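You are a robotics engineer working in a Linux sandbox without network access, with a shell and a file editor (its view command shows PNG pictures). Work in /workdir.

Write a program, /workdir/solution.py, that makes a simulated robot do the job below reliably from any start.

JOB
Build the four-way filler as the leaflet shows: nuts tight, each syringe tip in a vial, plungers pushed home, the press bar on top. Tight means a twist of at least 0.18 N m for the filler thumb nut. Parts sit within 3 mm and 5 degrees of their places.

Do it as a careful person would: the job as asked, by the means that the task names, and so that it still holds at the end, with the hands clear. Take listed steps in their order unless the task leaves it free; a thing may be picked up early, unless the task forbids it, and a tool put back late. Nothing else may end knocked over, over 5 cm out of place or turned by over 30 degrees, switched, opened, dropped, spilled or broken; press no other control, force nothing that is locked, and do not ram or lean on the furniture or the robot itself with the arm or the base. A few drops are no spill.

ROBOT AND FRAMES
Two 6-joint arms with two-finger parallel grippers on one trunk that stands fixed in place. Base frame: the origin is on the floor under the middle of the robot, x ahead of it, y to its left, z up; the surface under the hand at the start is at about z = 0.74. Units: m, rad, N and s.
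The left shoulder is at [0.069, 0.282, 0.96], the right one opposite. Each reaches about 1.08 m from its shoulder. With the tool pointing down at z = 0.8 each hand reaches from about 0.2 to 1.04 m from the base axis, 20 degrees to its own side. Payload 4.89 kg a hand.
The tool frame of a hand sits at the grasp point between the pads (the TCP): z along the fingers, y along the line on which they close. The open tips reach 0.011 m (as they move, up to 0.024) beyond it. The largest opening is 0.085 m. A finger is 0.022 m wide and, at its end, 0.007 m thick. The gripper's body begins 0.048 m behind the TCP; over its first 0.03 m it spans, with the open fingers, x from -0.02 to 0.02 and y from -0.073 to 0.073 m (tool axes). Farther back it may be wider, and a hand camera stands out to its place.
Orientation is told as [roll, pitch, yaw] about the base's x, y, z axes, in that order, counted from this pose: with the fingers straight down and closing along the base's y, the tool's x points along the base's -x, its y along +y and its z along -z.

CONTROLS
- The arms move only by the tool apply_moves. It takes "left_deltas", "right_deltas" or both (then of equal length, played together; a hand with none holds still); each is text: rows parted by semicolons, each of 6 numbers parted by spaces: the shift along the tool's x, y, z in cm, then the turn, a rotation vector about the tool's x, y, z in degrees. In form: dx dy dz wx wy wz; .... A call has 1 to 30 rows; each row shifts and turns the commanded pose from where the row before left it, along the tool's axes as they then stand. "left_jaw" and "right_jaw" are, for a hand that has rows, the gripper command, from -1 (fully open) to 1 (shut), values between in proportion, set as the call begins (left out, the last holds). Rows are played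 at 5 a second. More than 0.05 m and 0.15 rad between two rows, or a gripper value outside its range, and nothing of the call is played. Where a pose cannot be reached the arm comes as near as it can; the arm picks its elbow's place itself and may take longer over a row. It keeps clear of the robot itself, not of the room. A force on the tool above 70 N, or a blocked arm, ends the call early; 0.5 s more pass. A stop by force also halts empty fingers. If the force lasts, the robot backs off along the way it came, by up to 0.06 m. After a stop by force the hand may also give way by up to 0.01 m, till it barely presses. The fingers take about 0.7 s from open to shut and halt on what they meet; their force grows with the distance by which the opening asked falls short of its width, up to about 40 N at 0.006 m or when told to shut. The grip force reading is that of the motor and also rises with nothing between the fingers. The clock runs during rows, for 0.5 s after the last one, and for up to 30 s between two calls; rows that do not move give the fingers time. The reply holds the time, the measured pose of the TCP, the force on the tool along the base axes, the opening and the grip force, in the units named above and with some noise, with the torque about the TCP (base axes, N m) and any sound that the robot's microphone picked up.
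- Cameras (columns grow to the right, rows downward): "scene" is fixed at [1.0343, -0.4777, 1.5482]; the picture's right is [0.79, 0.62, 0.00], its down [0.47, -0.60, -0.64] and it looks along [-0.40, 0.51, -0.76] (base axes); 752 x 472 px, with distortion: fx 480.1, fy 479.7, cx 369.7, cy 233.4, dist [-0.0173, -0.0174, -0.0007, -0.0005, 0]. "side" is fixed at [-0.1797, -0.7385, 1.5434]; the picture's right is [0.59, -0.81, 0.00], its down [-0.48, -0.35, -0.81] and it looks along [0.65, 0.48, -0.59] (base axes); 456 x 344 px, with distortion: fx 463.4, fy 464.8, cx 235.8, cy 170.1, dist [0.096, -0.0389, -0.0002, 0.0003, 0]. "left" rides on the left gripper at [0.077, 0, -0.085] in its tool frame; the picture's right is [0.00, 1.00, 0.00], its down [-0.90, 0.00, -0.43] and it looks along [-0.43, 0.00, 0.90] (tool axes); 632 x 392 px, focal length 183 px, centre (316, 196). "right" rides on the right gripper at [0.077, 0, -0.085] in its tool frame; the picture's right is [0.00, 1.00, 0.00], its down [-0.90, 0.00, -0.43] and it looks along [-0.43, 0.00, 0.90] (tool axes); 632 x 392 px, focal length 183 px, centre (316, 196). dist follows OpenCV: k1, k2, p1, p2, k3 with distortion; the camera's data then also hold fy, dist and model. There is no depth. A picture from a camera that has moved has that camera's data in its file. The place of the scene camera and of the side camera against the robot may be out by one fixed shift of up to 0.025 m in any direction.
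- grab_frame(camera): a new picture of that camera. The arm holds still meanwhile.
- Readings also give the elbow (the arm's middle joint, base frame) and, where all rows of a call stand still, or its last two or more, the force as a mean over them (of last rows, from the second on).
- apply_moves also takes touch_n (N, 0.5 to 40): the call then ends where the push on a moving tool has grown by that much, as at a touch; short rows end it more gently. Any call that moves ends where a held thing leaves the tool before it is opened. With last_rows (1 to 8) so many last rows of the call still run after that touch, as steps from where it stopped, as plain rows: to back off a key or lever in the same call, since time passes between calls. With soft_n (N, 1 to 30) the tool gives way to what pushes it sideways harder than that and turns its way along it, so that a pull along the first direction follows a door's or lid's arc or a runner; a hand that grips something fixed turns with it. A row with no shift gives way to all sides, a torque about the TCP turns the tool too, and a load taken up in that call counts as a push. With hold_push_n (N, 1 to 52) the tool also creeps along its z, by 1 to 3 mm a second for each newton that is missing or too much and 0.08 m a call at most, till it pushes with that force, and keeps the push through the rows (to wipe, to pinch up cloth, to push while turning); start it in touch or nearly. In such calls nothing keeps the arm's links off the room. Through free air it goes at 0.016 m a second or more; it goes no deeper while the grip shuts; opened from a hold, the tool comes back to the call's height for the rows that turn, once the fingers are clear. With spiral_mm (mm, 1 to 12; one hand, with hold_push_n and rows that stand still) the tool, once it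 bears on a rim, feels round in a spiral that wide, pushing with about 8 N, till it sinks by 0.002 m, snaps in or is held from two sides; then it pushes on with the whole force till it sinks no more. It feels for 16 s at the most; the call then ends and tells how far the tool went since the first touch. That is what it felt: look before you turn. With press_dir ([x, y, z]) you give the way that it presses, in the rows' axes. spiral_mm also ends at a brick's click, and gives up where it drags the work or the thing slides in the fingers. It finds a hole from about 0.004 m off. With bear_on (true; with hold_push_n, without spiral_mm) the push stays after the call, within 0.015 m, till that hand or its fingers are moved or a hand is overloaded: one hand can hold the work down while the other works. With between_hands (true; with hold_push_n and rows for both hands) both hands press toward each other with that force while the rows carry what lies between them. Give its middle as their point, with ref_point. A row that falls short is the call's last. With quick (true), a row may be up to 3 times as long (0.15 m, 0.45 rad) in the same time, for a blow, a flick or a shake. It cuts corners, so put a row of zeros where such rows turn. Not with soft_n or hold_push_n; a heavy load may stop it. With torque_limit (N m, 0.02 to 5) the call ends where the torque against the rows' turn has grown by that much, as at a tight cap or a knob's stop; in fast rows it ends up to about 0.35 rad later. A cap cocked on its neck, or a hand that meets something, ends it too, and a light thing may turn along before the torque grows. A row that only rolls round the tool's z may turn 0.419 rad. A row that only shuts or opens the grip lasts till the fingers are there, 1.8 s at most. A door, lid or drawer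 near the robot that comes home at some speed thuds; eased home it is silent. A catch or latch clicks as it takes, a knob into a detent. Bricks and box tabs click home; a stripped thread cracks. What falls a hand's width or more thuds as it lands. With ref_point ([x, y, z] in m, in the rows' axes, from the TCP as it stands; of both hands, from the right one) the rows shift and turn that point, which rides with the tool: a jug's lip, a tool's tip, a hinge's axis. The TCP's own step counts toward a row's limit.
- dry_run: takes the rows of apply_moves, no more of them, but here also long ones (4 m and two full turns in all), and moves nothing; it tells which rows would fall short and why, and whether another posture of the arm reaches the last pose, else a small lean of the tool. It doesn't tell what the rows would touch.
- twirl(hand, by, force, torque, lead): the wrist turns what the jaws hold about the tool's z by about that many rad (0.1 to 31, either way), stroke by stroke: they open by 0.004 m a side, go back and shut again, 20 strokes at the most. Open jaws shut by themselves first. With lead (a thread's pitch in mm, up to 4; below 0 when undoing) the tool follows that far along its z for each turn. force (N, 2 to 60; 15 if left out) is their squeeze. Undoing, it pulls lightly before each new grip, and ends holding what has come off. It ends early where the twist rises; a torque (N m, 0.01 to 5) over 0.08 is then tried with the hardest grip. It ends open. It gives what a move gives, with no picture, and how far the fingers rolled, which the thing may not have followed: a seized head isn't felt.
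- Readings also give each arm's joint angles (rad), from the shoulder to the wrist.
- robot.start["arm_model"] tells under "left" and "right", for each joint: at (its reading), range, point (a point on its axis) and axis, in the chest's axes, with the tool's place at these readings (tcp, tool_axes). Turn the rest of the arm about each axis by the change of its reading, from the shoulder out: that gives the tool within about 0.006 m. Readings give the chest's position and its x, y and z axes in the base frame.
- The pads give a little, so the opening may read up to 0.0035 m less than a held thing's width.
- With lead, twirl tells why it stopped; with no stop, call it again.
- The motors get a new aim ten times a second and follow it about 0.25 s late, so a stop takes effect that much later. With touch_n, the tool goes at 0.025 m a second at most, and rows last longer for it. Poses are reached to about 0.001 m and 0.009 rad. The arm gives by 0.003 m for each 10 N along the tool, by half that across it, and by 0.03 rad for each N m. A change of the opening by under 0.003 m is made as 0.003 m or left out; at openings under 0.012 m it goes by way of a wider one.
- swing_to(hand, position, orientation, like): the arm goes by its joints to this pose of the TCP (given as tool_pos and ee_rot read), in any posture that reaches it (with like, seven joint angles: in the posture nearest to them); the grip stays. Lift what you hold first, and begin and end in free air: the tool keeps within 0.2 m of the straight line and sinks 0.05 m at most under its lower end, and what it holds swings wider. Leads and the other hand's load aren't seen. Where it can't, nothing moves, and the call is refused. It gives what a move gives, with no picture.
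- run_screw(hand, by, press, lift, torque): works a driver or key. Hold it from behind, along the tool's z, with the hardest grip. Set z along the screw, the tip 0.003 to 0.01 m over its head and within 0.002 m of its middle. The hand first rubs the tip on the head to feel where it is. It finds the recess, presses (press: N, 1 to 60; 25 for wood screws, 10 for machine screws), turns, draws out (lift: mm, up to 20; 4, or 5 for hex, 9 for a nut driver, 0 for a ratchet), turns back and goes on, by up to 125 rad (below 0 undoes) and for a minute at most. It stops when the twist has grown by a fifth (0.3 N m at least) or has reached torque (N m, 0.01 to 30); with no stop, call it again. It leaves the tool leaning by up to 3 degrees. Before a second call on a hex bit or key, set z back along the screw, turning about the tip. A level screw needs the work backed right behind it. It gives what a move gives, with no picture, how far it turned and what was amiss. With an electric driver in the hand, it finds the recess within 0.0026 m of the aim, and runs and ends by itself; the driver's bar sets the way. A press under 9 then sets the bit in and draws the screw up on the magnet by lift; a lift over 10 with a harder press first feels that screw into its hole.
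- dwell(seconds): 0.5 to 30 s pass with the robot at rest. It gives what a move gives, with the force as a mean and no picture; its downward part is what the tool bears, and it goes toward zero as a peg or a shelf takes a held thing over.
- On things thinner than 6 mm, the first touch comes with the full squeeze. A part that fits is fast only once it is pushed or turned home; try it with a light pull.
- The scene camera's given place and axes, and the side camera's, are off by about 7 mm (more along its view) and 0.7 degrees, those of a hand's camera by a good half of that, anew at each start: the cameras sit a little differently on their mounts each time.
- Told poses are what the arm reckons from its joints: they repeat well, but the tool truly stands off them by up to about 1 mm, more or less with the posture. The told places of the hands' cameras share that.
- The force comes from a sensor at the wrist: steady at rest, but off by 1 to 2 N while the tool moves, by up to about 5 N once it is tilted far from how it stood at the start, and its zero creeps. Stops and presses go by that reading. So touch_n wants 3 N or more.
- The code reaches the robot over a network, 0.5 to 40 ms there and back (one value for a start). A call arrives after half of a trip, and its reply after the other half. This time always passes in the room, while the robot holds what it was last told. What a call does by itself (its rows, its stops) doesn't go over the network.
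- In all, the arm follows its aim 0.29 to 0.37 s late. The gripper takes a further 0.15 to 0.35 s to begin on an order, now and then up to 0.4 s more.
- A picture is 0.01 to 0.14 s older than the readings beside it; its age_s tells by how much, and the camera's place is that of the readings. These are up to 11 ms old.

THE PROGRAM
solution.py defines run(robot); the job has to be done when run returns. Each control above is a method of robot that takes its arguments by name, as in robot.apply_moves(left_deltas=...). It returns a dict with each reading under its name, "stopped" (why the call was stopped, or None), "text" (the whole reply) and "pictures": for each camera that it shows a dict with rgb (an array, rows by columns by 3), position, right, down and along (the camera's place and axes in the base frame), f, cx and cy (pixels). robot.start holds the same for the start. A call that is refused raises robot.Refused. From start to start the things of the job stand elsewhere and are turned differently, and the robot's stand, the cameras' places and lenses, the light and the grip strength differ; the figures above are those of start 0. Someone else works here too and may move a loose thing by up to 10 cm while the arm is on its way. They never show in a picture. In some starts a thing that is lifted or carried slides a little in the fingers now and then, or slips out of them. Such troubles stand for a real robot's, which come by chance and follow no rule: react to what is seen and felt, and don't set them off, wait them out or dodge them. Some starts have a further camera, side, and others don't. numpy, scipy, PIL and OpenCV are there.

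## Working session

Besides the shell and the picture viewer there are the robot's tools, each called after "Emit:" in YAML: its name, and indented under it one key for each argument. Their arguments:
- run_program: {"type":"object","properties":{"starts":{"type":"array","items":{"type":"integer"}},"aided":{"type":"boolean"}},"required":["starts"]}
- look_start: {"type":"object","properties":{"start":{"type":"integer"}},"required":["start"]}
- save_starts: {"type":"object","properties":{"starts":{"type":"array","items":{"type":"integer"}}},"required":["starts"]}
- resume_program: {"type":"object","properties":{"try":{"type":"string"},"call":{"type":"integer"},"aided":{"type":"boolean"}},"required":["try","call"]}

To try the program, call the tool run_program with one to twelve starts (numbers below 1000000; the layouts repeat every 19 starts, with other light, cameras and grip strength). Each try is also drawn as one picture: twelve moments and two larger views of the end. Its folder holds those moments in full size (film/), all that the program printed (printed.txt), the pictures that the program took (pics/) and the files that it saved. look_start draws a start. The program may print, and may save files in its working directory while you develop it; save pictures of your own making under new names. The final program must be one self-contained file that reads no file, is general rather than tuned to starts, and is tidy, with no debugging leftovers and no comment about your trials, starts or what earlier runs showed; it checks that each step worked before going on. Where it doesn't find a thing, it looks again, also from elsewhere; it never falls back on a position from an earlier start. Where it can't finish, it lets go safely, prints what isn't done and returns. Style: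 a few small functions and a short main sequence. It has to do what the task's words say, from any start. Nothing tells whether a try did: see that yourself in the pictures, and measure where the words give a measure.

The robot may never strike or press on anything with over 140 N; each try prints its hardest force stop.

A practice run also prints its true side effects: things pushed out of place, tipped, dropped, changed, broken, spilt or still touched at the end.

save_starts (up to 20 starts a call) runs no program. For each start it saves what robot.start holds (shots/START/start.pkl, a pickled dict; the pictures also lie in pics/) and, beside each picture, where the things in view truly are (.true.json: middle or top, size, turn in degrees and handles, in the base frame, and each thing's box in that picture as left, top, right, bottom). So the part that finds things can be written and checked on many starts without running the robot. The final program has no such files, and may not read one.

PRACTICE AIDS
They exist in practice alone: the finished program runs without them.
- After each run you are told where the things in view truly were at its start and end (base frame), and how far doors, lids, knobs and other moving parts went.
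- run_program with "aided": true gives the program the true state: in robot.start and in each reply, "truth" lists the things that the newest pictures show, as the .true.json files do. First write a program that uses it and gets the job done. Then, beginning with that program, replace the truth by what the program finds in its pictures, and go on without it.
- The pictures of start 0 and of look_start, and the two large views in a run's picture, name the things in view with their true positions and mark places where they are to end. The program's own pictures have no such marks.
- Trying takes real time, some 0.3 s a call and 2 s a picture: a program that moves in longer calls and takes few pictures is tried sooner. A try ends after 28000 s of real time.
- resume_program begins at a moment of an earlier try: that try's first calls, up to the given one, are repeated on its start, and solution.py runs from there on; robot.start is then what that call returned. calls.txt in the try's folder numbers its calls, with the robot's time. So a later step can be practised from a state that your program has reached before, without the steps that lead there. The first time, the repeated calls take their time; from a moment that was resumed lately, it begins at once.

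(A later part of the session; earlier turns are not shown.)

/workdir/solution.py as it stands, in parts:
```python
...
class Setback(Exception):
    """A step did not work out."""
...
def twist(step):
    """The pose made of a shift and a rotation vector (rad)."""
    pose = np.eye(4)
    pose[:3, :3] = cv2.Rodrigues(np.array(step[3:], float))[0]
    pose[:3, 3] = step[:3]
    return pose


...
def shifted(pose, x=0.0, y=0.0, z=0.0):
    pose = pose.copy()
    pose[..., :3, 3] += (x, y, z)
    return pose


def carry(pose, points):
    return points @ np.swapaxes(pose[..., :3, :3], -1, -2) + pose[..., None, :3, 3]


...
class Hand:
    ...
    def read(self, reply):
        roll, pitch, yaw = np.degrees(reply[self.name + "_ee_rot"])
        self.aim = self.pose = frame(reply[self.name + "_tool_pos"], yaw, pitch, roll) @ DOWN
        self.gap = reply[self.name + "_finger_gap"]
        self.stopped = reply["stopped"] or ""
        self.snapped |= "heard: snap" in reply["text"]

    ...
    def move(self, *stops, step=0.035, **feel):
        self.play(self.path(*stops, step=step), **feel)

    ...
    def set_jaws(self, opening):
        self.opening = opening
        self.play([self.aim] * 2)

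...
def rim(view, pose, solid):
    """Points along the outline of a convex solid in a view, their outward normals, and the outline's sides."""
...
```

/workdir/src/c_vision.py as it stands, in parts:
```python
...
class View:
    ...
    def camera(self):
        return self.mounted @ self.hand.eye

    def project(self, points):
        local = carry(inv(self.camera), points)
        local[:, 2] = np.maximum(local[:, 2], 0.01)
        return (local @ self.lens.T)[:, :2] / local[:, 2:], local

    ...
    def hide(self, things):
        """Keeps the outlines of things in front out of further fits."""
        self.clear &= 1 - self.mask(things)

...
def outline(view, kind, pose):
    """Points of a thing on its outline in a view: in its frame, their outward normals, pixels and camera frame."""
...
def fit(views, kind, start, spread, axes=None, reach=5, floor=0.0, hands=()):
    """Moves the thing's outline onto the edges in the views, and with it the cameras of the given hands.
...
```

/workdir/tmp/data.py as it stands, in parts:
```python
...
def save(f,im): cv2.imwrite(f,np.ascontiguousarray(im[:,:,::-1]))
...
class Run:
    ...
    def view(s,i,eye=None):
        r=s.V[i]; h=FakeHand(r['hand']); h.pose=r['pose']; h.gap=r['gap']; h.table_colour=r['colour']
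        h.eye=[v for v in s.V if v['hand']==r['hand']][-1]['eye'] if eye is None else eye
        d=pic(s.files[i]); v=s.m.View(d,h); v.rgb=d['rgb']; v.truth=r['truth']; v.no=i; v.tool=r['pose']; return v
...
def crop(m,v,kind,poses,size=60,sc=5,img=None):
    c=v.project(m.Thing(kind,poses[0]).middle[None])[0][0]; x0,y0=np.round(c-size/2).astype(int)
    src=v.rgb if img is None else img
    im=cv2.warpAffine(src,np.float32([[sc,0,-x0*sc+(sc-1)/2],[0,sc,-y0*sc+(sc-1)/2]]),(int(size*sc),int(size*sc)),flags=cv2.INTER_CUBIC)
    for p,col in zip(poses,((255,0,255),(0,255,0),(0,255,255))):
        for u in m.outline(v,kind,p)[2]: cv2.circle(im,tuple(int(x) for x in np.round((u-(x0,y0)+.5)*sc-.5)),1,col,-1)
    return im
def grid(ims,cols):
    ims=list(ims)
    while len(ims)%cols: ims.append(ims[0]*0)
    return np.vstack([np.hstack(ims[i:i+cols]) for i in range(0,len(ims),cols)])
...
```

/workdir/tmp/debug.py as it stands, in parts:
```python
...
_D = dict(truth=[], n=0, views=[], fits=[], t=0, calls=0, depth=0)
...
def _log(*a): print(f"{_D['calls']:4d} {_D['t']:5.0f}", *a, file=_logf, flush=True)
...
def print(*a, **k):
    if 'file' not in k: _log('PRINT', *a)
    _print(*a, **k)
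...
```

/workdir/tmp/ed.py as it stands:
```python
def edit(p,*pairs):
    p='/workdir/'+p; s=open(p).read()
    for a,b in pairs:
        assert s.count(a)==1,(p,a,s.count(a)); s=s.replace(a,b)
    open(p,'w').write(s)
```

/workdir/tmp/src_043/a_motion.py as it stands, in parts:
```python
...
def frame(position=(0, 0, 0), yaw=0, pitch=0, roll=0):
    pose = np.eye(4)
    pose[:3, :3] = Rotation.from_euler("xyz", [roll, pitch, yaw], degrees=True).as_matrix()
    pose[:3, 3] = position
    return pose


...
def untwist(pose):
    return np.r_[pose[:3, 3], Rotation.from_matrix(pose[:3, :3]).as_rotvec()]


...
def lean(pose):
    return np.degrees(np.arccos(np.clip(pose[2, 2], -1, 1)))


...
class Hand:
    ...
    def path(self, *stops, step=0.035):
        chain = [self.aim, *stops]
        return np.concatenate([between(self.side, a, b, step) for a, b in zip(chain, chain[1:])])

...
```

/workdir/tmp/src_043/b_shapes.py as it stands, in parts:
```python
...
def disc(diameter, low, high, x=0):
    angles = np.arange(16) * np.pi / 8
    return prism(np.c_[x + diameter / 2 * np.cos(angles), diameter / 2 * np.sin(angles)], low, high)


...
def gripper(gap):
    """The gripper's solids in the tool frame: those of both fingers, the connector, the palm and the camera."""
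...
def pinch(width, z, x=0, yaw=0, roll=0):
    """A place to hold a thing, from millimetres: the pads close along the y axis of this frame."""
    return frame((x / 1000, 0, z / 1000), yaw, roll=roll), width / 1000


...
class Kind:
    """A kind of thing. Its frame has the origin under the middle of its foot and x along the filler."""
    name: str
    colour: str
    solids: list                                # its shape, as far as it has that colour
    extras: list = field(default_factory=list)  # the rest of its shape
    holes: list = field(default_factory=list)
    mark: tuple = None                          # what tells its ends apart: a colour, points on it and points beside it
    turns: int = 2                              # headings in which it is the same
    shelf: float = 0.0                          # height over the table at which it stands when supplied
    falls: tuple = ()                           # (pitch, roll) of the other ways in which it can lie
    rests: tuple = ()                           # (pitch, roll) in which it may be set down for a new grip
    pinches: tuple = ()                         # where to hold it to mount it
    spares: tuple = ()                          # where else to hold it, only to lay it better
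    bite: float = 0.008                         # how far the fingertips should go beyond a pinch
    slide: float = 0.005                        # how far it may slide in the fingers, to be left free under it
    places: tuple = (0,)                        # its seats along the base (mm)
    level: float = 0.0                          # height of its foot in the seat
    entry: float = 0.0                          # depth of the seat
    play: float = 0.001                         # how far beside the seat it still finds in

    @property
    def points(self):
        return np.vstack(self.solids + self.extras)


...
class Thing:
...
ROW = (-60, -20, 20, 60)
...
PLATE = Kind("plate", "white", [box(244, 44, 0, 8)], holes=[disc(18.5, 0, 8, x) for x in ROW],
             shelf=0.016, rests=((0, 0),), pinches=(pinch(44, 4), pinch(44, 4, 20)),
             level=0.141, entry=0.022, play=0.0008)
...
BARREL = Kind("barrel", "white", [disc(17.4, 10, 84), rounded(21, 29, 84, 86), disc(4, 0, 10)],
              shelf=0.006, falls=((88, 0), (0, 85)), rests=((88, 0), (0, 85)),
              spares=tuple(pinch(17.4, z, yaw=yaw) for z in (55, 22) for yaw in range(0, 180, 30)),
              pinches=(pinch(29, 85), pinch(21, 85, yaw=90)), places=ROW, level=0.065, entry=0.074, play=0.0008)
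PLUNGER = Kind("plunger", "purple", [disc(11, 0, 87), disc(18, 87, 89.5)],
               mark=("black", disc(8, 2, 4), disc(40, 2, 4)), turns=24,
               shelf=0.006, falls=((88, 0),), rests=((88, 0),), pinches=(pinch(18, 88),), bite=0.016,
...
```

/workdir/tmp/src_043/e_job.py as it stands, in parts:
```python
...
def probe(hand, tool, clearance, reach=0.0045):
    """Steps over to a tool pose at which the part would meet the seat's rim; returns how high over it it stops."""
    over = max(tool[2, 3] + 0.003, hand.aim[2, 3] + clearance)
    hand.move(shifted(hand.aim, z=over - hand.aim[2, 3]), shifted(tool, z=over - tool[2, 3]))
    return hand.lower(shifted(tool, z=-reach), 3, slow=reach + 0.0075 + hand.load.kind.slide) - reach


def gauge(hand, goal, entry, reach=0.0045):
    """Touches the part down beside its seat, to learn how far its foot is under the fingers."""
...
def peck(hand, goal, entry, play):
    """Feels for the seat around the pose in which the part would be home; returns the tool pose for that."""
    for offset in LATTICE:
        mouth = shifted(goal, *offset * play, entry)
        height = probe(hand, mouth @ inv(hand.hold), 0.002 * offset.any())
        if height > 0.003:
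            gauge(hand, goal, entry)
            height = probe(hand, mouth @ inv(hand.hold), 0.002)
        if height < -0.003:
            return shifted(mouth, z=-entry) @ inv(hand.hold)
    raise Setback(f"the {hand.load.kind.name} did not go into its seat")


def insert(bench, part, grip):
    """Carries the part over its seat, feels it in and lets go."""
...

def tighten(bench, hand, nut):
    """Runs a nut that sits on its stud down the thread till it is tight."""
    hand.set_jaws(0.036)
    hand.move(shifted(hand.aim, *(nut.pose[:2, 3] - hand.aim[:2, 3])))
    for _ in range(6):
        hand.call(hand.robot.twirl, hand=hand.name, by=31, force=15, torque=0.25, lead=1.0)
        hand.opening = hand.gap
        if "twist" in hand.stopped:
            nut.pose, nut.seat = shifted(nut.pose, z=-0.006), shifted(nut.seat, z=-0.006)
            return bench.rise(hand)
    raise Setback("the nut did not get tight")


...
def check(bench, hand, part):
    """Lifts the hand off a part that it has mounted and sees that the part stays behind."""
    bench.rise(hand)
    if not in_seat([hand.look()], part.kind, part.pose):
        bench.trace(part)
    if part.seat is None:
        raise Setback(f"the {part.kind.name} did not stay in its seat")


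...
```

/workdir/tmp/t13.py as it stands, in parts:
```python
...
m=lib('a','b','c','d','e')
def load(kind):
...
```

View /workdir/runs/043_start14/film.png

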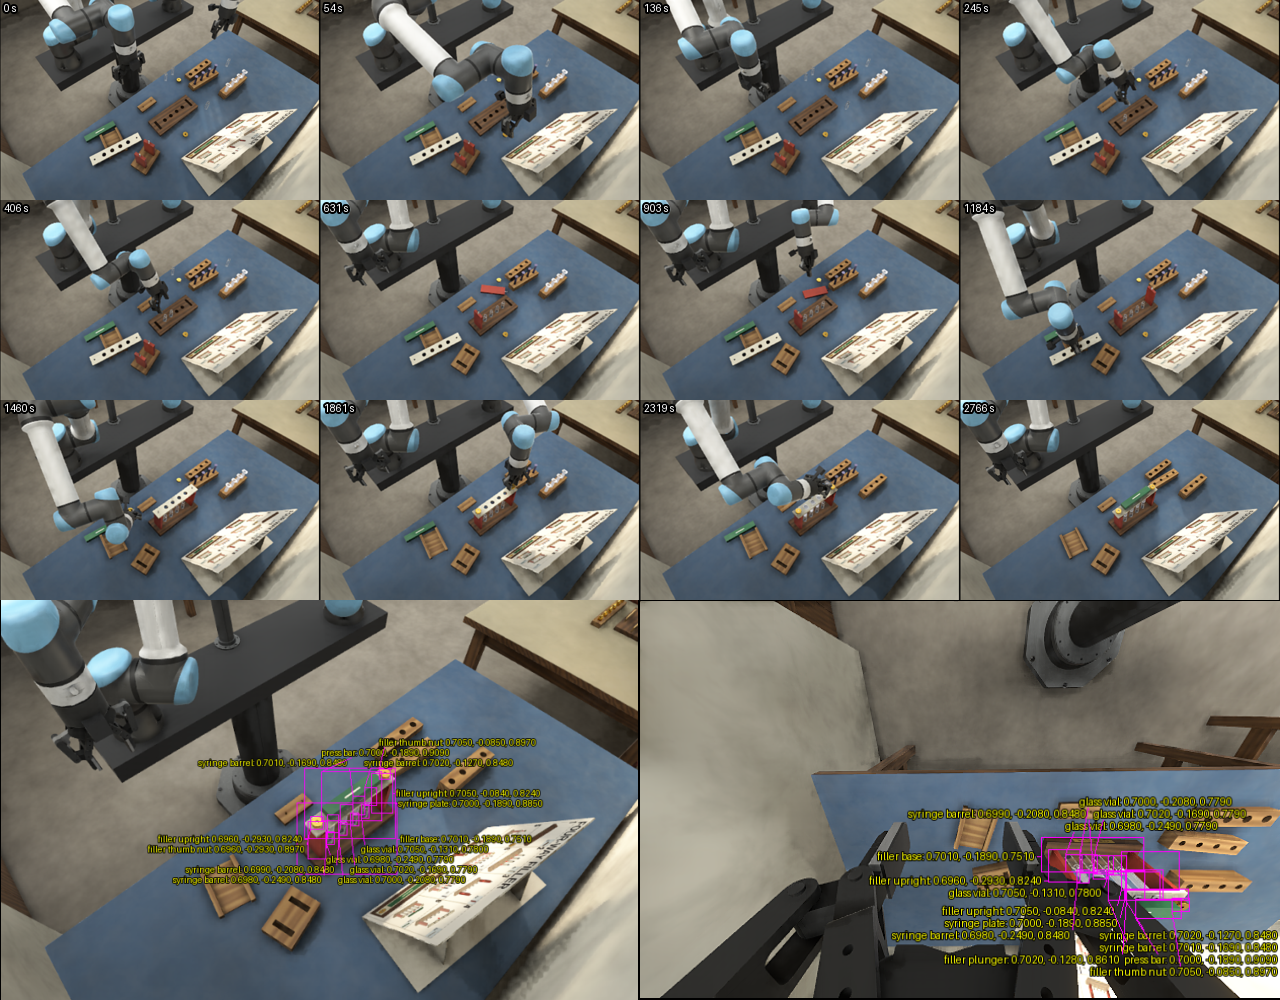

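```bash
cd /workdir && sed -n '324,337p;371,382p' runs/043_start14/log.txt | grep -v "leaflet" | cut -c1-200; cat > tmp/t53.py <<'P'
from t13 import *
R=Run(m,'runs/043_start14')
c=np.array([.704,-.129]); last=None
for i,v in enumerate(R.V):
    T=[t for t in v['truth'] or [] if np.linalg.norm(t['centre'][:2]-c)<.012 and t['name'].split()[-1] in('vial','barrel')]
    s=[(t['name'][-6:],(t['centre']*1000).round().tolist(),t['tilt']) for t in T]
    if s and s!=last and v['call']>700: print(i,v['call'],s); last=s
P0=m.frame((.704,-.129,.77))
cand=[R.view(i) for i,v in enumerate(R.V) if v['call']>885]
cand.sort(key=lambda v:-np.linalg.norm(v.camera[:2,3]-c)/np.linalg.norm(v.camera[:3,3]-(*c,.81))**2)
save('tmp/o.png',grid([crop(m,v,m.VIAL,[P0],size=60,sc=5)*0+cv2.warpAffine(v.rgb,np.float32([[5,0,-5*(v.project(np.array([[*c,.812]]))[0][0,0]-30)],[0,5,-5*(v.project(np.array([[*c,.812]]))[0][0,1]-30)]]),(300,300),flags=cv2.INTER_CUBIC) for v in cand[:12]],4))
P
python3 tmp/t53.py
```

```text
 739  2174 mount ======== barrel 60
 748  2222   fit examine barrel v241 sup 0.93 pl 0.80 moved[ 0.2 -0.2 -1. ] err[ 0.3 -0.4 -0.2] tilt 87.9/88 yaw 52.7
 748  2222   fit examine barrel v241 sup 0.93 pl 0.80 moved[-0.1 -0.   0.1] err[ 0.3 -0.4 -0.1] tilt 88.0/88 yaw 2.4
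 748  2222   found barrel 1.73[797.8,53.4,749.,]L88 err[ 0.3 -0.4 -0.1] tilt 88.0/88 yaw 2.4
 748  2222 plan right w29 tilt 28/60 seated True short 13 from[768.6  90.3 747.4] lean 88 to[ 702.1 -129.1  805. ]
 753  2248   fit pick barrel v244 sup 0.86 pl 0.55 moved[-0.   0.5  0. ] err[ 0.3  0.1 -0.1] tilt 88.0/88 yaw 2.2
 756  2253 pick gap 28.9 off[-0.4  0.  -0. ]
 759  2263   fit see_load barrel v245 sup 0.44 pl 0.27 moved[ 0.1  2.1 -0.1] err[ 0.2 -0.3  0.2] tilt 2.6/3 yaw -0.2
 759  2263   fit track_base plate v245 sup 1.00 pl 0.87 moved[0.3 0.  0. ] err[-0.2  0.   0. ] tilt 0.0/0 yaw -0.2
 803  2328   peck 22 5.5! 5.5! 5.2! .. 5.6! 5.4! 0.2
 803  2328   in at [-0.4 -2.1  0. ]
 804  2333 release -0.1 F[-2.3, 3.7, 2.3] M[-0.19, -0.23, -0.46]
 807  2336   fit in_seat flange v246 sup 0.96 pl 0.00 moved[1.3 1.4 0. ] 
 807  2336 in_seat True
 860  2459 mount ======== plunger 60
 860  2459 plan left w18 tilt 0/0 seated True short 5 from[663.2 171.6 746. ] lean 0 to[ 702.5 -129.1  815.5]
 865  2484   fit pick plunger v253 sup 0.82 pl 0.64 moved[ 0.5  0.3 -0. ] err[-0.3 -0.1 -0.2] tilt 0.0/0
 868  2489 pick gap 17.3 off[0.2 0.  0.1]
 871  2499   fit see_load plunger v254 sup 0.70 pl 0.64 moved[-0.5 -0.9  0.1] err[-1.3 -1.4  0. ] tilt 1.3/1
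 871  2499   fit track_base plate v254 sup 0.98 pl 0.77 moved[-0.7  0.3  0. ] err[-0.8  0.2  0. ] tilt 0.0/0 yaw -0.5
 875  2508   gauge [ 0.  -0.  -3.6] ['8.1!']
 877  2511   peck 3 10.3! 8.1! 0.7 ..
 877  2511   in at [-0.  -0.   3.6]
 878  2512 release 66.1! F[-0.4, 1.6, 1.0] M[-0.13, -0.03, 0.04]
 884  2523   * apply_moves  [ 703.4 -127.8  928.9] heard: snap
 885  2524 press 7.7!Traceback (most recent call last):
  File "/workdir/tmp/t53.py", line 6, in <module>
    s=[(t['name'][-6:],(t['centre']*1000).round().tolist(),t['tilt']) for t in T]
                       ^^^^^^^^^^^^^^^^^^^^^^^^
AttributeError: 'list' object has no attribute 'round'. Did you mean: 'count'?
```

View /workdir/tmp/o.png

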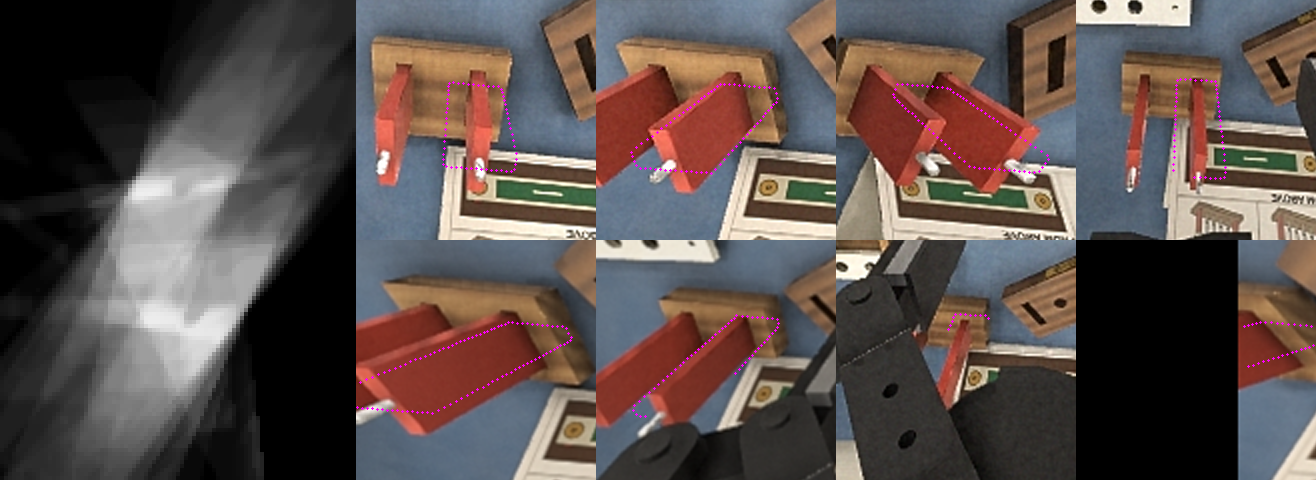

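```bash
cd /workdir && sed -i "s/(t\['centre'\]\*1000).round()/(np.array(t['centre'])*1000).round()/" tmp/t53.py && python3 tmp/t53.py
```

```text
223 703 [('s vial', [704.0, -129.0, 779.0], 0)]
245 759 [('s vial', [704.0, -129.0, 779.0], 0), ('barrel', [702.0, -127.0, 948.0], 3)]
246 807 [('s vial', [704.0, -129.0, 779.0], 0), ('barrel', [702.0, -128.0, 855.0], 4)]
249 827 [('s vial', [704.0, -129.0, 779.0], 0), ('barrel', [702.0, -127.0, 855.0], 4)]
253 865 [('s vial', [704.0, -129.0, 779.0], 0), ('barrel', [702.0, -128.0, 855.0], 4)]
255 889 [('s vial', [704.0, -131.0, 780.0], 6), ('barrel', [703.0, -127.0, 848.0], 3)]
259 909 [('s vial', [704.0, -131.0, 780.0], 6), ('barrel', [702.0, -127.0, 848.0], 2)]
280 965 [('s vial', [705.0, -131.0, 780.0], 6), ('barrel', [702.0, -127.0, 848.0], 2)]
```

View /workdir/tmp/o.png

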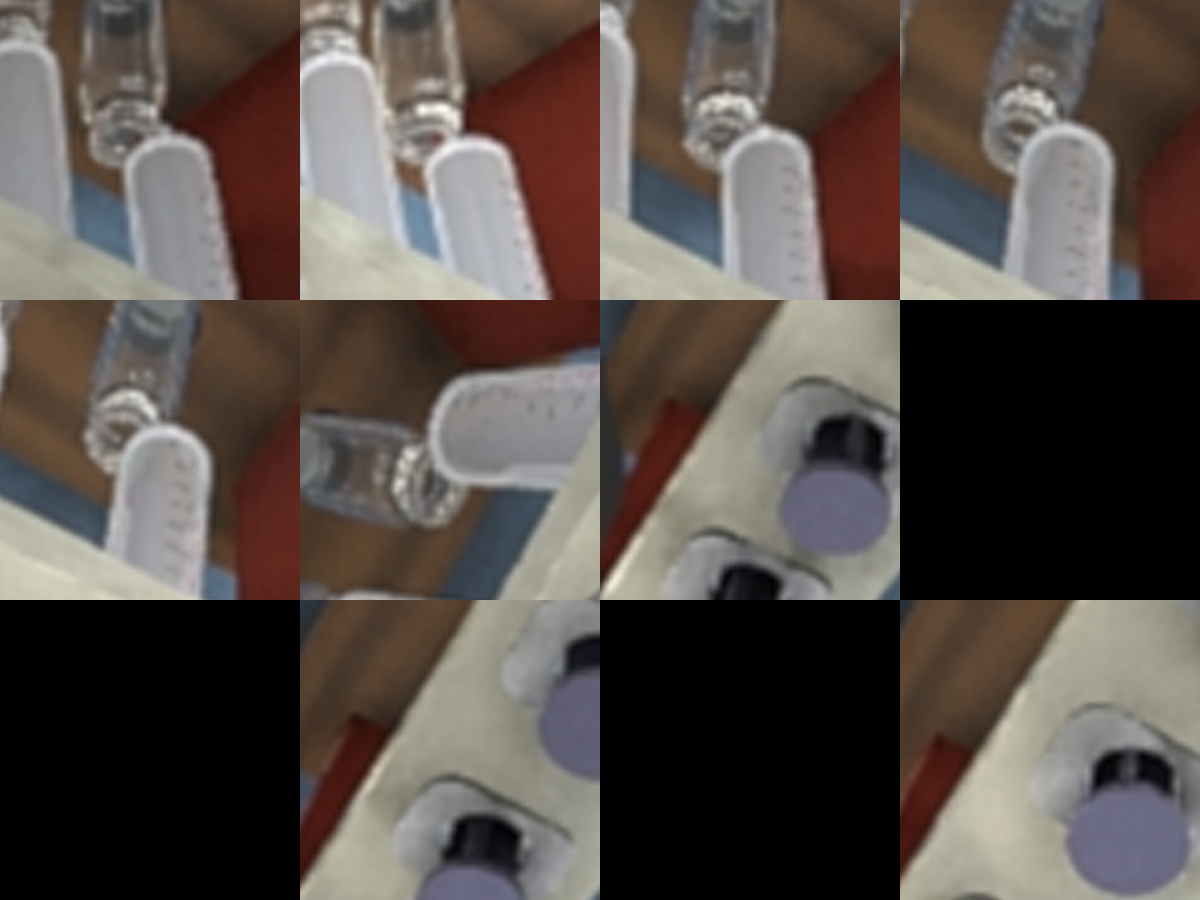

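```bash
cd /workdir && cat > tmp/t54.py <<'P'
from t13 import *
import os
rows=[]
for f in sorted(glob.glob('runs/*/dbg.pkl')):
    d=os.path.dirname(f); V,F=pickle.load(open(f,'rb'))
    for i,x in enumerate(F):
        if x['who']=='peck' and x['kind']=='barrel' and x.get('found') is not None:
            v=x['views'][0]
            goal=x['tool']@x['hold']
            if goal[2,3]<.79: continue
            sl=[y for y in F[max(0,i-3):i] if y['who']=='see_load']
            near=lambda k,n:[t for t in V[k]['truth'] or [] if t['name'].endswith(n) and np.linalg.norm(t['centre'][:2]-goal[:2,3])<.012] if k<len(V) else []
            h,a=near(v,'barrel'),near(v+1,'barrel')
            if not(h and a and sl): continue
            off=(x['found'][:2,3]-x['tool'][:2,3])*1000
            rows.append((d[5:],v,h[0]['tilt'],a[0]['tilt'],a[0]['centre'][2]*1000,np.linalg.norm(off),x.get('n',0),m.lean(sl[-1]['pose']),m.lean(sl[-1]['start'])))
pickle.dump(rows,open('tmp/t54.pkl','wb'))
A=np.array([r[2:] for r in rows]); print(len(A)); print('held tilt',np.unique(A[:,0],return_counts=True)); print('after tilt',np.unique(A[:,1],return_counts=True)); print('z',np.unique(A[:,2],return_counts=True))
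for r in rows:
    if r[2]>1 or r[3]>0 or r[4]>848.5 or r[5]>1.5: print(r[0],r[1],'held',r[2],'after',r[3],'z',r[4],'off %.1f n %d est %.1f start %.1f'%r[5:])
# vials leaning at the end
for f in sorted(glob.glob('runs/*/dbg.pkl')):
    V,F=pickle.load(open(f,'rb'))
    T=[t for v in V[-3:] for t in v['truth'] or [] if t['name'].endswith('vial') and .776<t['centre'][2]<.785 and t['tilt']>1]
    if T: print(f,[(t['tilt'],t['centre']) for t in T[-2:]])
P
python3 tmp/t54.py; ls runs/038_start67; cat runs/038_start67/printed.txt | head
```

```text
205
held tilt (array([0., 1., 2., 3.]), array([128,  73,   3,   1]))
after tilt (array([0., 1., 4.]), array([202,   1,   2]))
z (array([848., 855.]), array([203,   2]))
025_start2 60 held 0 after 1 z 848.0 off 0.5 n 1 est 1.0 start 0.2
028_start8 84 held 0 after 4 z 855.0 off 0.6 n 2 est 2.7 start 0.3
029_start26 72 held 2 after 0 z 848.0 off 1.1 n 4 est 1.7 start 0.2
031_start4 191 held 2 after 0 z 848.0 off 1.8 n 19 est 1.3 start 0.1
035_start6 221 held 0 after 0 z 848.0 off 2.0 n 13 est 2.0 start 0.1
035_start6 224 held 2 after 0 z 848.0 off 0.1 n 1 est 2.3 start 0.3
043_start14 245 held 3 after 4 z 855.0 off 1.5 n 22 est 2.6 start 0.1
runs/035_start11/dbg.pkl [(4, [0.747, -0.045, 0.78]), (4, [0.747, -0.045, 0.78])]
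runs/043_start14/dbg.pkl [(6, [0.704, -0.131, 0.78]), (6, [0.705, -0.131, 0.78])]
calls.txt
film
film.png
pics
printed.txt
solution.py
```

```bash
cd /workdir && grep -n -B9 -A4 "barrel v84" runs/028_start8/log.txt | sed -n 1,30p | cut -c1-190; cat > tmp/t55.py <<'P'
from t13 import *
for d,c in (('runs/035_start11',(.747,-.045)),('runs/028_start8',None)):
    V,F=pickle.load(open(d+'/dbg.pkl','rb')); last=None
    if c is None:
        x=[x for x in F if x['who']=='peck' and x['views'][0]==84][0]; c=(x['tool']@x['hold'])[:2,3]
    c=np.array(c); print(d,c)
    for i,v in enumerate(V):
        T=[t for t in v['truth'] or [] if np.linalg.norm(t['centre'][:2]-c)<.012 and t['name'].split()[-1] in('vial','barrel')]
        s=[(t['name'][-6:],(np.array(t['centre'])*1000).round().tolist(),t['tilt']) for t in T]
        if s and s!=last: print(i,v['call'],s); last=s
P
python3 tmp/t55.py
```

```text
164- 341  1165   fit track_base plate v81 sup 1.00 pl 0.83 moved[-0.3 -0.1 -0. ] err[-0.8  0.4  0. ] tilt 0.0/0 yaw 0.1
165- 343  1171   peck 1 -1.1 ..
166- 343  1171   in at [0. 0. 0.]
167- 344  1176 release -1.1 F[1.4, -2.3, 0.0] M[-0.22, 0.05, -0.01]
168- 347  1179 in_seat True
169- 347  1179 mount ======== barrel 20
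170- 347  1179 plan left w29 tilt 30/30 seated True short 13 from[911.3 301.1 746. ] lean 0 to[871.2 -62.2 805. ]
171- 349  1183   fit reach_for barrel v83 sup 0.63 pl 0.48 moved[ 0.6 -1.4  0. ] err[-0.1 -1.3  0. ] tilt 0.0/0 yaw 1.1
172- 352  1188 pick gap 28.9 off[-0.5  0.  -0.4]
173: 354  1194   fit see_load barrel v84 sup 0.42 pl 0.23 moved[-0.4  1.9  0.7] err[-0.4  1.2  0.2] tilt 2.7/0 yaw 0.9
174- 354  1194   fit track_base plate v84 sup 1.00 pl 0.80 moved[-0.2 -0.1  0. ] err[-0.8  0.3  0. ] tilt 0.0/0 yaw 0.1
175- 358  1202   peck 2 5.3! -0.3 ..
176- 358  1202   in at [-0.4  0.7  0. ]
177- 359  1208 release -0.2 F[1.1, -3.5, 0.4] M[-0.11, 0.12, -0.02]
runs/035_start11 [ 0.747 -0.045]
57 156 [('s vial', [747.0, -48.0, 838.0], 0)]
58 165 [('s vial', [747.0, -47.0, 779.0], 0)]
413 1073 [('s vial', [746.0, -47.0, 779.0], 0)]
438 1135 [('s vial', [746.0, -47.0, 779.0], 0), ('barrel', [738.0, -47.0, 860.0], 5)]
443 1157 [('s vial', [746.0, -47.0, 779.0], 0), ('barrel', [748.0, -48.0, 949.0], 2), ('barrel', [741.0, -46.0, 860.0], 5)]
444 1160 [('s vial', [746.0, -47.0, 779.0], 0), ('barrel', [741.0, -46.0, 860.0], 5)]
470 1226 [('s vial', [746.0, -47.0, 779.0], 0), ('barrel', [748.0, -47.0, 950.0], 1), ('barrel', [741.0, -46.0, 860.0], 5)]
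471 1229 [('s vial', [746.0, -47.0, 779.0], 0), ('barrel', [741.0, -46.0, 860.0], 5)]
497 1295 [('s vial', [746.0, -47.0, 779.0], 0), ('barrel', [746.0, -47.0, 950.0], 1), ('barrel', [741.0, -46.0, 860.0], 5)]
498 1298 [('s vial', [746.0, -47.0, 779.0], 0), ('barrel', [741.0, -46.0, 860.0], 5)]
524 1364 [('s vial', [746.0, -47.0, 779.0], 0), ('barrel', [745.0, -49.0, 948.0], 4), ('barrel', [741.0, -46.0, 860.0], 5)]
525 1367 [('s vial', [746.0, -47.0, 779.0], 0), ('barrel', [741.0, -46.0, 860.0], 5)]
566 1470 [('s vial', [746.0, -47.0, 779.0], 0)]
567 1473 [('s vial', [747.0, -45.0, 780.0], 5)]
570 1495 [('s vial', [747.0, -45.0, 780.0], 4)]
runs/028_start8 [ 0.871 -0.062]
43 156 [('s vial', [872.0, -62.0, 838.0], 0)]
44 171 [('s vial', [871.0, -63.0, 779.0], 0)]
84 354 [('barrel', [871.0, -61.0, 950.0], 0), ('s vial', [871.0, -63.0, 779.0], 0)]
85 362 [('barrel', [872.0, -64.0, 855.0], 4), ('s vial', [871.0, -63.0, 779.0], 0)]
97 434 [('barrel', [872.0, -62.0, 848.0], 0), ('s vial', [871.0, -63.0, 779.0], 0)]
```

```bash
cd /workdir
cat > tmp/t56.py <<'P'
from t13 import *
import os
from multiprocessing import Pool
TUBE=m.Kind('barrel','white',[m.disc(17.4,10,76)])
def hang(R,ids,base,x,xs,ph=True):
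    home=base@m.frame((x/1000,0,m.BARREL.level))
    front=[m.Thing(m.PLATE,base@m.frame((0,0,m.PLATE.level)))]+[m.Thing(m.BARREL,base@m.frame((o/1000,0,m.BARREL.level))) for o in xs if o!=x]
    vs=[R.view(i) for i in ids]
    for v in vs: v.hide(front)
    n=[len(m.outline(v,TUBE,home)[0]) for v in vs]
    order=np.argsort(n)[::-1][:3]; vs=[vs[i] for i in order]
    pose,sup=m.fit(vs,TUBE,home,(0.0005,0.0005,0.005,0.05,0.05,1e-5),home@m.frame((0,0,.08)),reach=7)
    return m.untwist(m.inv(home)@pose)[:3]*1000,sup,[n[i] for i in order],vs,home,pose
def one(d):
    R=Run(m,d); out=[]
    f=[f for f in R.F if f['who']=='track_base' and f['kind']=='plate'][-1]
    base=f['pose']@m.frame((0,0,-m.PLATE.level))
    last=[f for f in R.F if f['who']=='peck' and f['kind']=='plunger'][-1]['views'][0]
    bar=[f for f in R.F if f['who']=='plan' and f['kind']=='bar'][0]['views'][0]
    for x in m.ROW:
        o,s,n,vs,home,pose=hang(R,range(last+1,bar+1),base,x,m.ROW)
        out.append(f'{x}: {o.round(1)} s{s:.2f} n{n}')
        if d.endswith('043_start14') and abs(o).max()>2.5: save('tmp/o.png',grid([crop(m,v,TUBE,[home,pose],size=80,sc=5) for v in vs],3))
    return d,out
if __name__=='__main__':
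    with Pool(2) as P:
        for d,o in P.map(one,[d for d in sorted(glob.glob('runs/04[123]*')) if d!='runs/041_start67'],1): print(d[5:],*o,sep=' | ')
P
time python3 tmp/t56.py
```

```text
041_start58 | -60: [-0.2 -4.3 -9.4] s0.85 n[38, 37, 35] | -20: [ 0.5 -3.9 -7.6] s0.47 n[58, 35, 35] | 20: [-0.1 -3.1  0.6] s0.54 n[55, 34, 33] | 60: [-0.1 -3.   1.6] s1.00 n[35, 34, 32]
041_start62 | -60: [ 0.6 -1.   1.3] s1.00 n[52, 44, 35] | -20: [ 0.1 -0.4  1.2] s0.99 n[39, 35, 32] | 20: [1.  0.2 0.9] s1.00 n[32, 32, 29] | 60: [0.2 0.8 1. ] s1.00 n[29, 28, 27]
041_start63 | -60: [ 0.5 -0.8  0.8] s0.99 n[41, 39, 35] | -20: [ 0.1 -0.7  1. ] s1.00 n[36, 36, 35] | 20: [-0.2 -0.7  1.4] s0.99 n[35, 35, 33] | 60: [-0.5 -1.1  1.1] s0.99 n[40, 36, 35]
041_start71 | -60: [-0.9 -2.7 -1.1] s0.77 n[52, 49, 49] | -20: [-0.2 -2.9 -2.1] s0.57 n[65, 39, 39] | 20: [ 0.4 -1.3 -1. ] s0.62 n[52, 34, 34] | 60: [-0.1  0.3  1.7] s1.00 n[32, 31, 30]
041_start73 | -60: [0.6 0.6 0.9] s1.00 n[30, 30, 29] | -20: [-1.1 -0.3  0.8] s0.98 n[33, 31, 29] | 20: [ 2.2  3.5 -0.6] s0.92 n[46, 33, 31] | 60: [-0.6  0.1  0. ] s0.93 n[36, 32, 31]
042_start14 | -60: [ -0.9  -3.1 -10. ] s0.86 n[55, 40, 34] | -20: [ -0.5  -3.7 -10.8] s0.58 n[40, 37, 34] | 20: [ 0.5 -3.   0.3] s1.00 n[35, 31, 29] | 60: [-1.  -2.1  0.7] s1.00 n[31, 30, 29]
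042_start67 | -60: [-0.7  0.1  0.3] s0.66 n[65, 35, 35] | -20: [-0.9  0.6  0.2] s0.74 n[50, 35, 34] | 20: [-0.7  0.9  1.2] s0.97 n[36, 35, 34] | 60: [-0.9  0.7  0.9] s0.99 n[39, 36, 35]
042_start73 | -60: [-0.6 -0.7  0.4] s1.00 n[30, 30, 30] | -20: [0.2 0.4 0.8] s1.00 n[32, 30, 30] | 20: [ 2.3  4.  -0.6] s0.89 n[43, 34, 31] | 60: [-0.8 -1.   0.6] s0.99 n[36, 33, 32]
043_start14 | -60: [-0.9 -2.2  0.4] s0.99 n[56, 49, 41] | -20: [ 1.1  0.  -3.4] s0.57 n[42, 39, 37] | 20: [ 0.3 -2.1 -5.6] s0.86 n[35, 32, 31] | 60: [ 3.7 -2.   0.1] s1.00 n[32, 32, 30]
043_start29 | -60: [-1.4 -1.   1.5] s0.59 n[71, 36, 35] | -20: [-0.2 -0.6  1.1] s0.96 n[35, 35, 34] | 20: [-0.8 -0.2  1.4] s1.00 n[37, 35, 34] | 60: [-1.8 -0.1  1.3] s0.99 n[41, 37, 35]
043_start60 | -60: [ 0.4 -2.5  0.2] s1.00 n[41, 36, 32] | -20: [ 0.4 -1.4  0.5] s1.00 n[34, 32, 30] | 20: [ 0.2 -0.4  1. ] s0.98 n[31, 30, 29] | 60: [0.5 0.6 0.3] s0.73 n[29, 29, 28]
043_start67 | -60: [-1.2 -0.2  0.1] s0.63 n[67, 36, 34] | -20: [-1.1 -0.5  0.1] s0.75 n[45, 35, 34] | 20: [-0.2 -0.9  0.7] s1.00 n[36, 34, 32] | 60: [-0.4 -0.5  0.8] s0.98 n[39, 35, 34]
real	0m10.454s
user	0m19.406s
sys	0m0.574s
```

View /workdir/tmp/o.png

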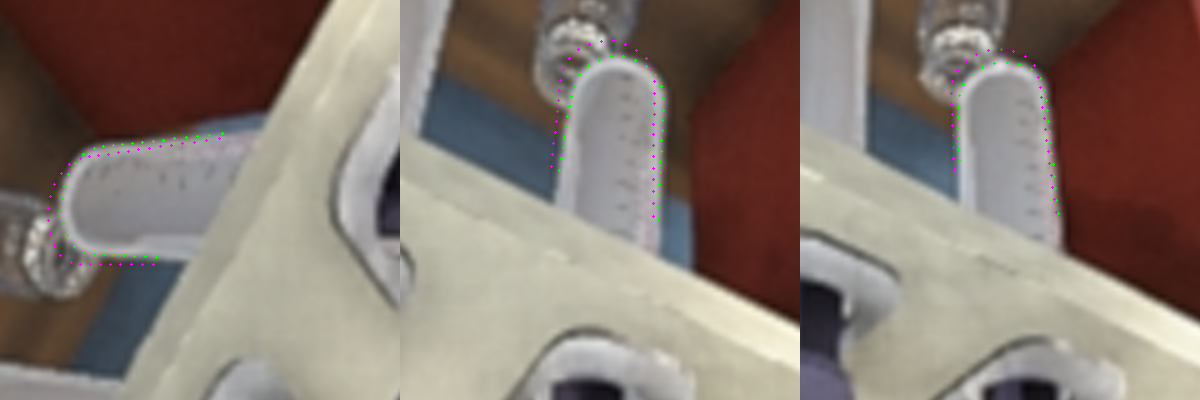

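```bash
cd /workdir && python3 - <<'P'
import pickle,numpy as np
r=pickle.load(open('tmp/t54.pkl','rb')); A=np.array([x[2:] for x in r])
for t in (0,1,2,3):
    a=A[A[:,0]==t]; print('held',t,len(a),'n',dict(zip(*[x.tolist() for x in np.unique(a[:,4].astype(int),return_counts=True)])))
P
grep -h -A4 "see_load barrel v221\|see_load barrel v224" runs/035_start6/log.txt | cut -c1-170; grep -h -A4 "see_load barrel v191" runs/031_start4/log.txt | cut -c1-170; grep -h "see_load barrel" runs/03[1-9]*/log.txt runs/04*/log.txt | awk '{print $8}' | sort -n | awk '{a[NR]=$1} END{print NR, a[1], a[int(NR*.1)], a[int(NR*.5)], a[int(NR*.9)], a[NR]}'; grep -h "plan .* w\(29\|21\) .*seated True" runs/03[1-9]*/log.txt runs/04*/log.txt | awk '{split($7,t,"/"); print $5, t[2], $11}' | sort | uniq -c
```

```text
held 0 128 n {1: 124, 2: 2, 3: 1, 13: 1}
held 1 73 n {1: 66, 2: 6, 3: 1}
held 2 3 n {1: 1, 4: 1, 19: 1}
held 3 1 n {22: 1}
 700  2158   fit see_load barrel v221 sup 0.70 pl 0.36 moved[ 1.7 -1.2 -2.4] err[ 2.  -1.1 -2. ] tilt 2.0/0 yaw 0.7
 700  2158   fit track_base plate v221 sup 0.80 pl 0.71 moved[-0.1  0.3  0. ] err[0.1 0.1 0. ] tilt 0.0/0 yaw 0.0
 726  2204   peck 13 3.2! 3.2! 3.2! .. 3.2! 3.3! -0.4
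 726  2204   in at [ 1.2 -0.7  0. ]
 727  2209 release 0.4 F[-0.9, 0.0, 1.4] M[0.04, 0.05, 0.1]
--
 737  2227   fit see_load barrel v224 sup 0.42 pl 0.14 moved[-0.2 -0.2  0.6] err[ 0.2 -0.   0.9] tilt 2.3/2 yaw -0.0
 737  2227   fit track_base plate v224 sup 1.00 pl 0.87 moved[ 0.1  0.  -0. ] err[ 0.3 -0.   0. ] tilt 0.0/0 yaw -0.0
 739  2233   peck 1 -0.3 ..
 739  2233   in at [0. 0. 0.]
 740  2239 release -0.3 F[-1.3, -0.3, 0.3] M[0.01, -0.11, 0.01]
 590  1801   fit see_load barrel v191 sup 0.25 pl 0.13 moved[-0.9 -0.2  0.4] err[ 0.3 -1.2  0.6] tilt 1.3/2 yaw -0.2
 590  1801   fit track_base plate v191 sup 1.00 pl 0.87 moved[-0.2 -0.2 -0. ] err[ 0.2 -0.3 -0. ] tilt 0.0/0 yaw -0.2
 628  1861   peck 19 5.3! 5.3! 5.3! .. 5.3! 5.4! -0.0
 628  1861   in at [1.6 0.  0. ]
 629  1866 release 0.2 F[0.3, -0.3, 0.6] M[0.05, 0.09, 0.03]
181 0.10 0.17 0.36 0.74 1.00
      1 w21 15 10
      7 w21 15 11
      1 w21 30 10
      6 w21 30 13
      1 w21 30 7
      5 w21 45 14
     90 w29 0 8
     38 w29 15 11
      3 w29 15 9
     12 w29 30 13
     15 w29 45 10
      1 w29 45 14
      3 w29 45 16
      1 w29 60 13
      1 w29 60 19
```

```bash
cd /workdir && python3 - <<'P'
import sys; sys.path.insert(0,'tmp')
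from ed import edit
edit('src/b_shapes.py',
('''    play: float = 0.001                         # how far beside the seat it still finds in
''','''    play: float = 0.001                         # how far beside the seat it still finds in
    swing: float = np.inf                       # height of the point that it hangs from, where it may hang askew
'''),
('''              pinches=(pinch(29, 85), pinch(21, 85, yaw=90)), places=ROW, level=0.065, entry=0.074, play=0.0008)
''','''              pinches=(pinch(29, 85), pinch(21, 85, yaw=90)),
              places=ROW, level=0.065, entry=0.074, play=0.001, swing=0.085)
'''))
edit('src/e_job.py',
('''        mouth = shifted(goal, *offset * play, entry)
        height = probe(''','''        mouth = shifted(goal, *offset * play, entry)
        mouth[:3, :3] = twist([0, 0, 0, *np.cross((*offset, 0), (0, 0, play / hand.load.kind.swing))])[:3, :3] @ goal[:3, :3]
        height = probe('''),
('''def tighten(bench, hand, nut):
''','''def feel_over(hand, barrel):
    """Shuts the fingers just over a barrel's flange, where they catch it if its tip stands on the vial's rim."""
    opening, top = hand.opening, carry(barrel.pose, BARREL.points)[:, 2].max()
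    hand.move(shifted(hand.aim, z=max(top + 0.0025 - carry(hand.aim, gripper(0)[0])[:, 2].min(), 0)))
    hand.set_jaws(0)
    if hand.gap > 0.01:
        hand.load, hand.hold, barrel.seat = barrel, inv(hand.pose) @ shifted(barrel.pose, z=0.007), None
        raise Setback("the barrel's tip did not go into the vial")
    hand.set_jaws(opening)


def tighten(bench, hand, nut):
'''),
('''    """Lifts the hand off a part that it has mounted and sees that the part stays behind."""
''','''    """Lifts the hand off a part that it has mounted and sees that the part stays behind."""
    if part.kind is BARREL:
        feel_over(hand, part)
'''))
P
cat >> tmp/debug.py <<'P'
_feel = feel_over
def feel_over(hand, barrel):
    sj = hand.set_jaws
    def f(o):
        sj(o)
        if o == 0: _log('  feel_over gap', f'{hand.gap*1000:.1f}', 'low', f"{(carry(hand.pose, np.vstack(gripper(0)[:2]))[:, 2].min()-0.891)*1000:.1f}", f"F{_D['last'].get(hand.name+'_ft_force')}")
    hand.set_jaws = f
    try: _feel(hand, barrel)
    finally: del hand.set_jaws
P
cat > tmp/askew.py <<'P'


# ---- practice harness: holds barrels askew
_A = dict(n=0, rng=np.random.default_rng(5))
_peck1 = peck
def _lean(deg):
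    a = _A['rng'].uniform(0, 2 * np.pi); top = frame((0, 0, 0.085))
    return top @ twist([0, 0, 0, np.radians(deg) * np.cos(a), np.radians(deg) * np.sin(a), 0]) @ inv(top)
def peck(hand, goal, entry, play):
    if hand.load.kind is not BARREL or goal[2, 3] < 0.79: return _peck1(hand, goal, entry, play)
    if _A['n'] == 0: _A['rng'] = np.random.default_rng(int(abs(goal[:2, 3].sum()) * 1e7))
    _A['n'] += 1
    if _A['n'] in (1, 2, 5):
        hand.hold = hand.hold @ _lean(3.0); _log('ASKEW before peck')
    tool = _peck1(hand, goal, entry, play)
    if _A['n'] == 3:
        _log('ASKEW after peck'); hand.move(shifted(tool, z=0.03), step=0.005)
        tool = tool @ hand.hold @ _lean(4.0) @ inv(hand.hold); hand.move(shifted(tool, z=0.025), step=0.005)
    return tool
P
./build.sh debug && cat tmp/askew.py >> solution.py && python3 -c "compile(open('solution.py').read(),'s','exec')"
```

```text
1598 lines
```

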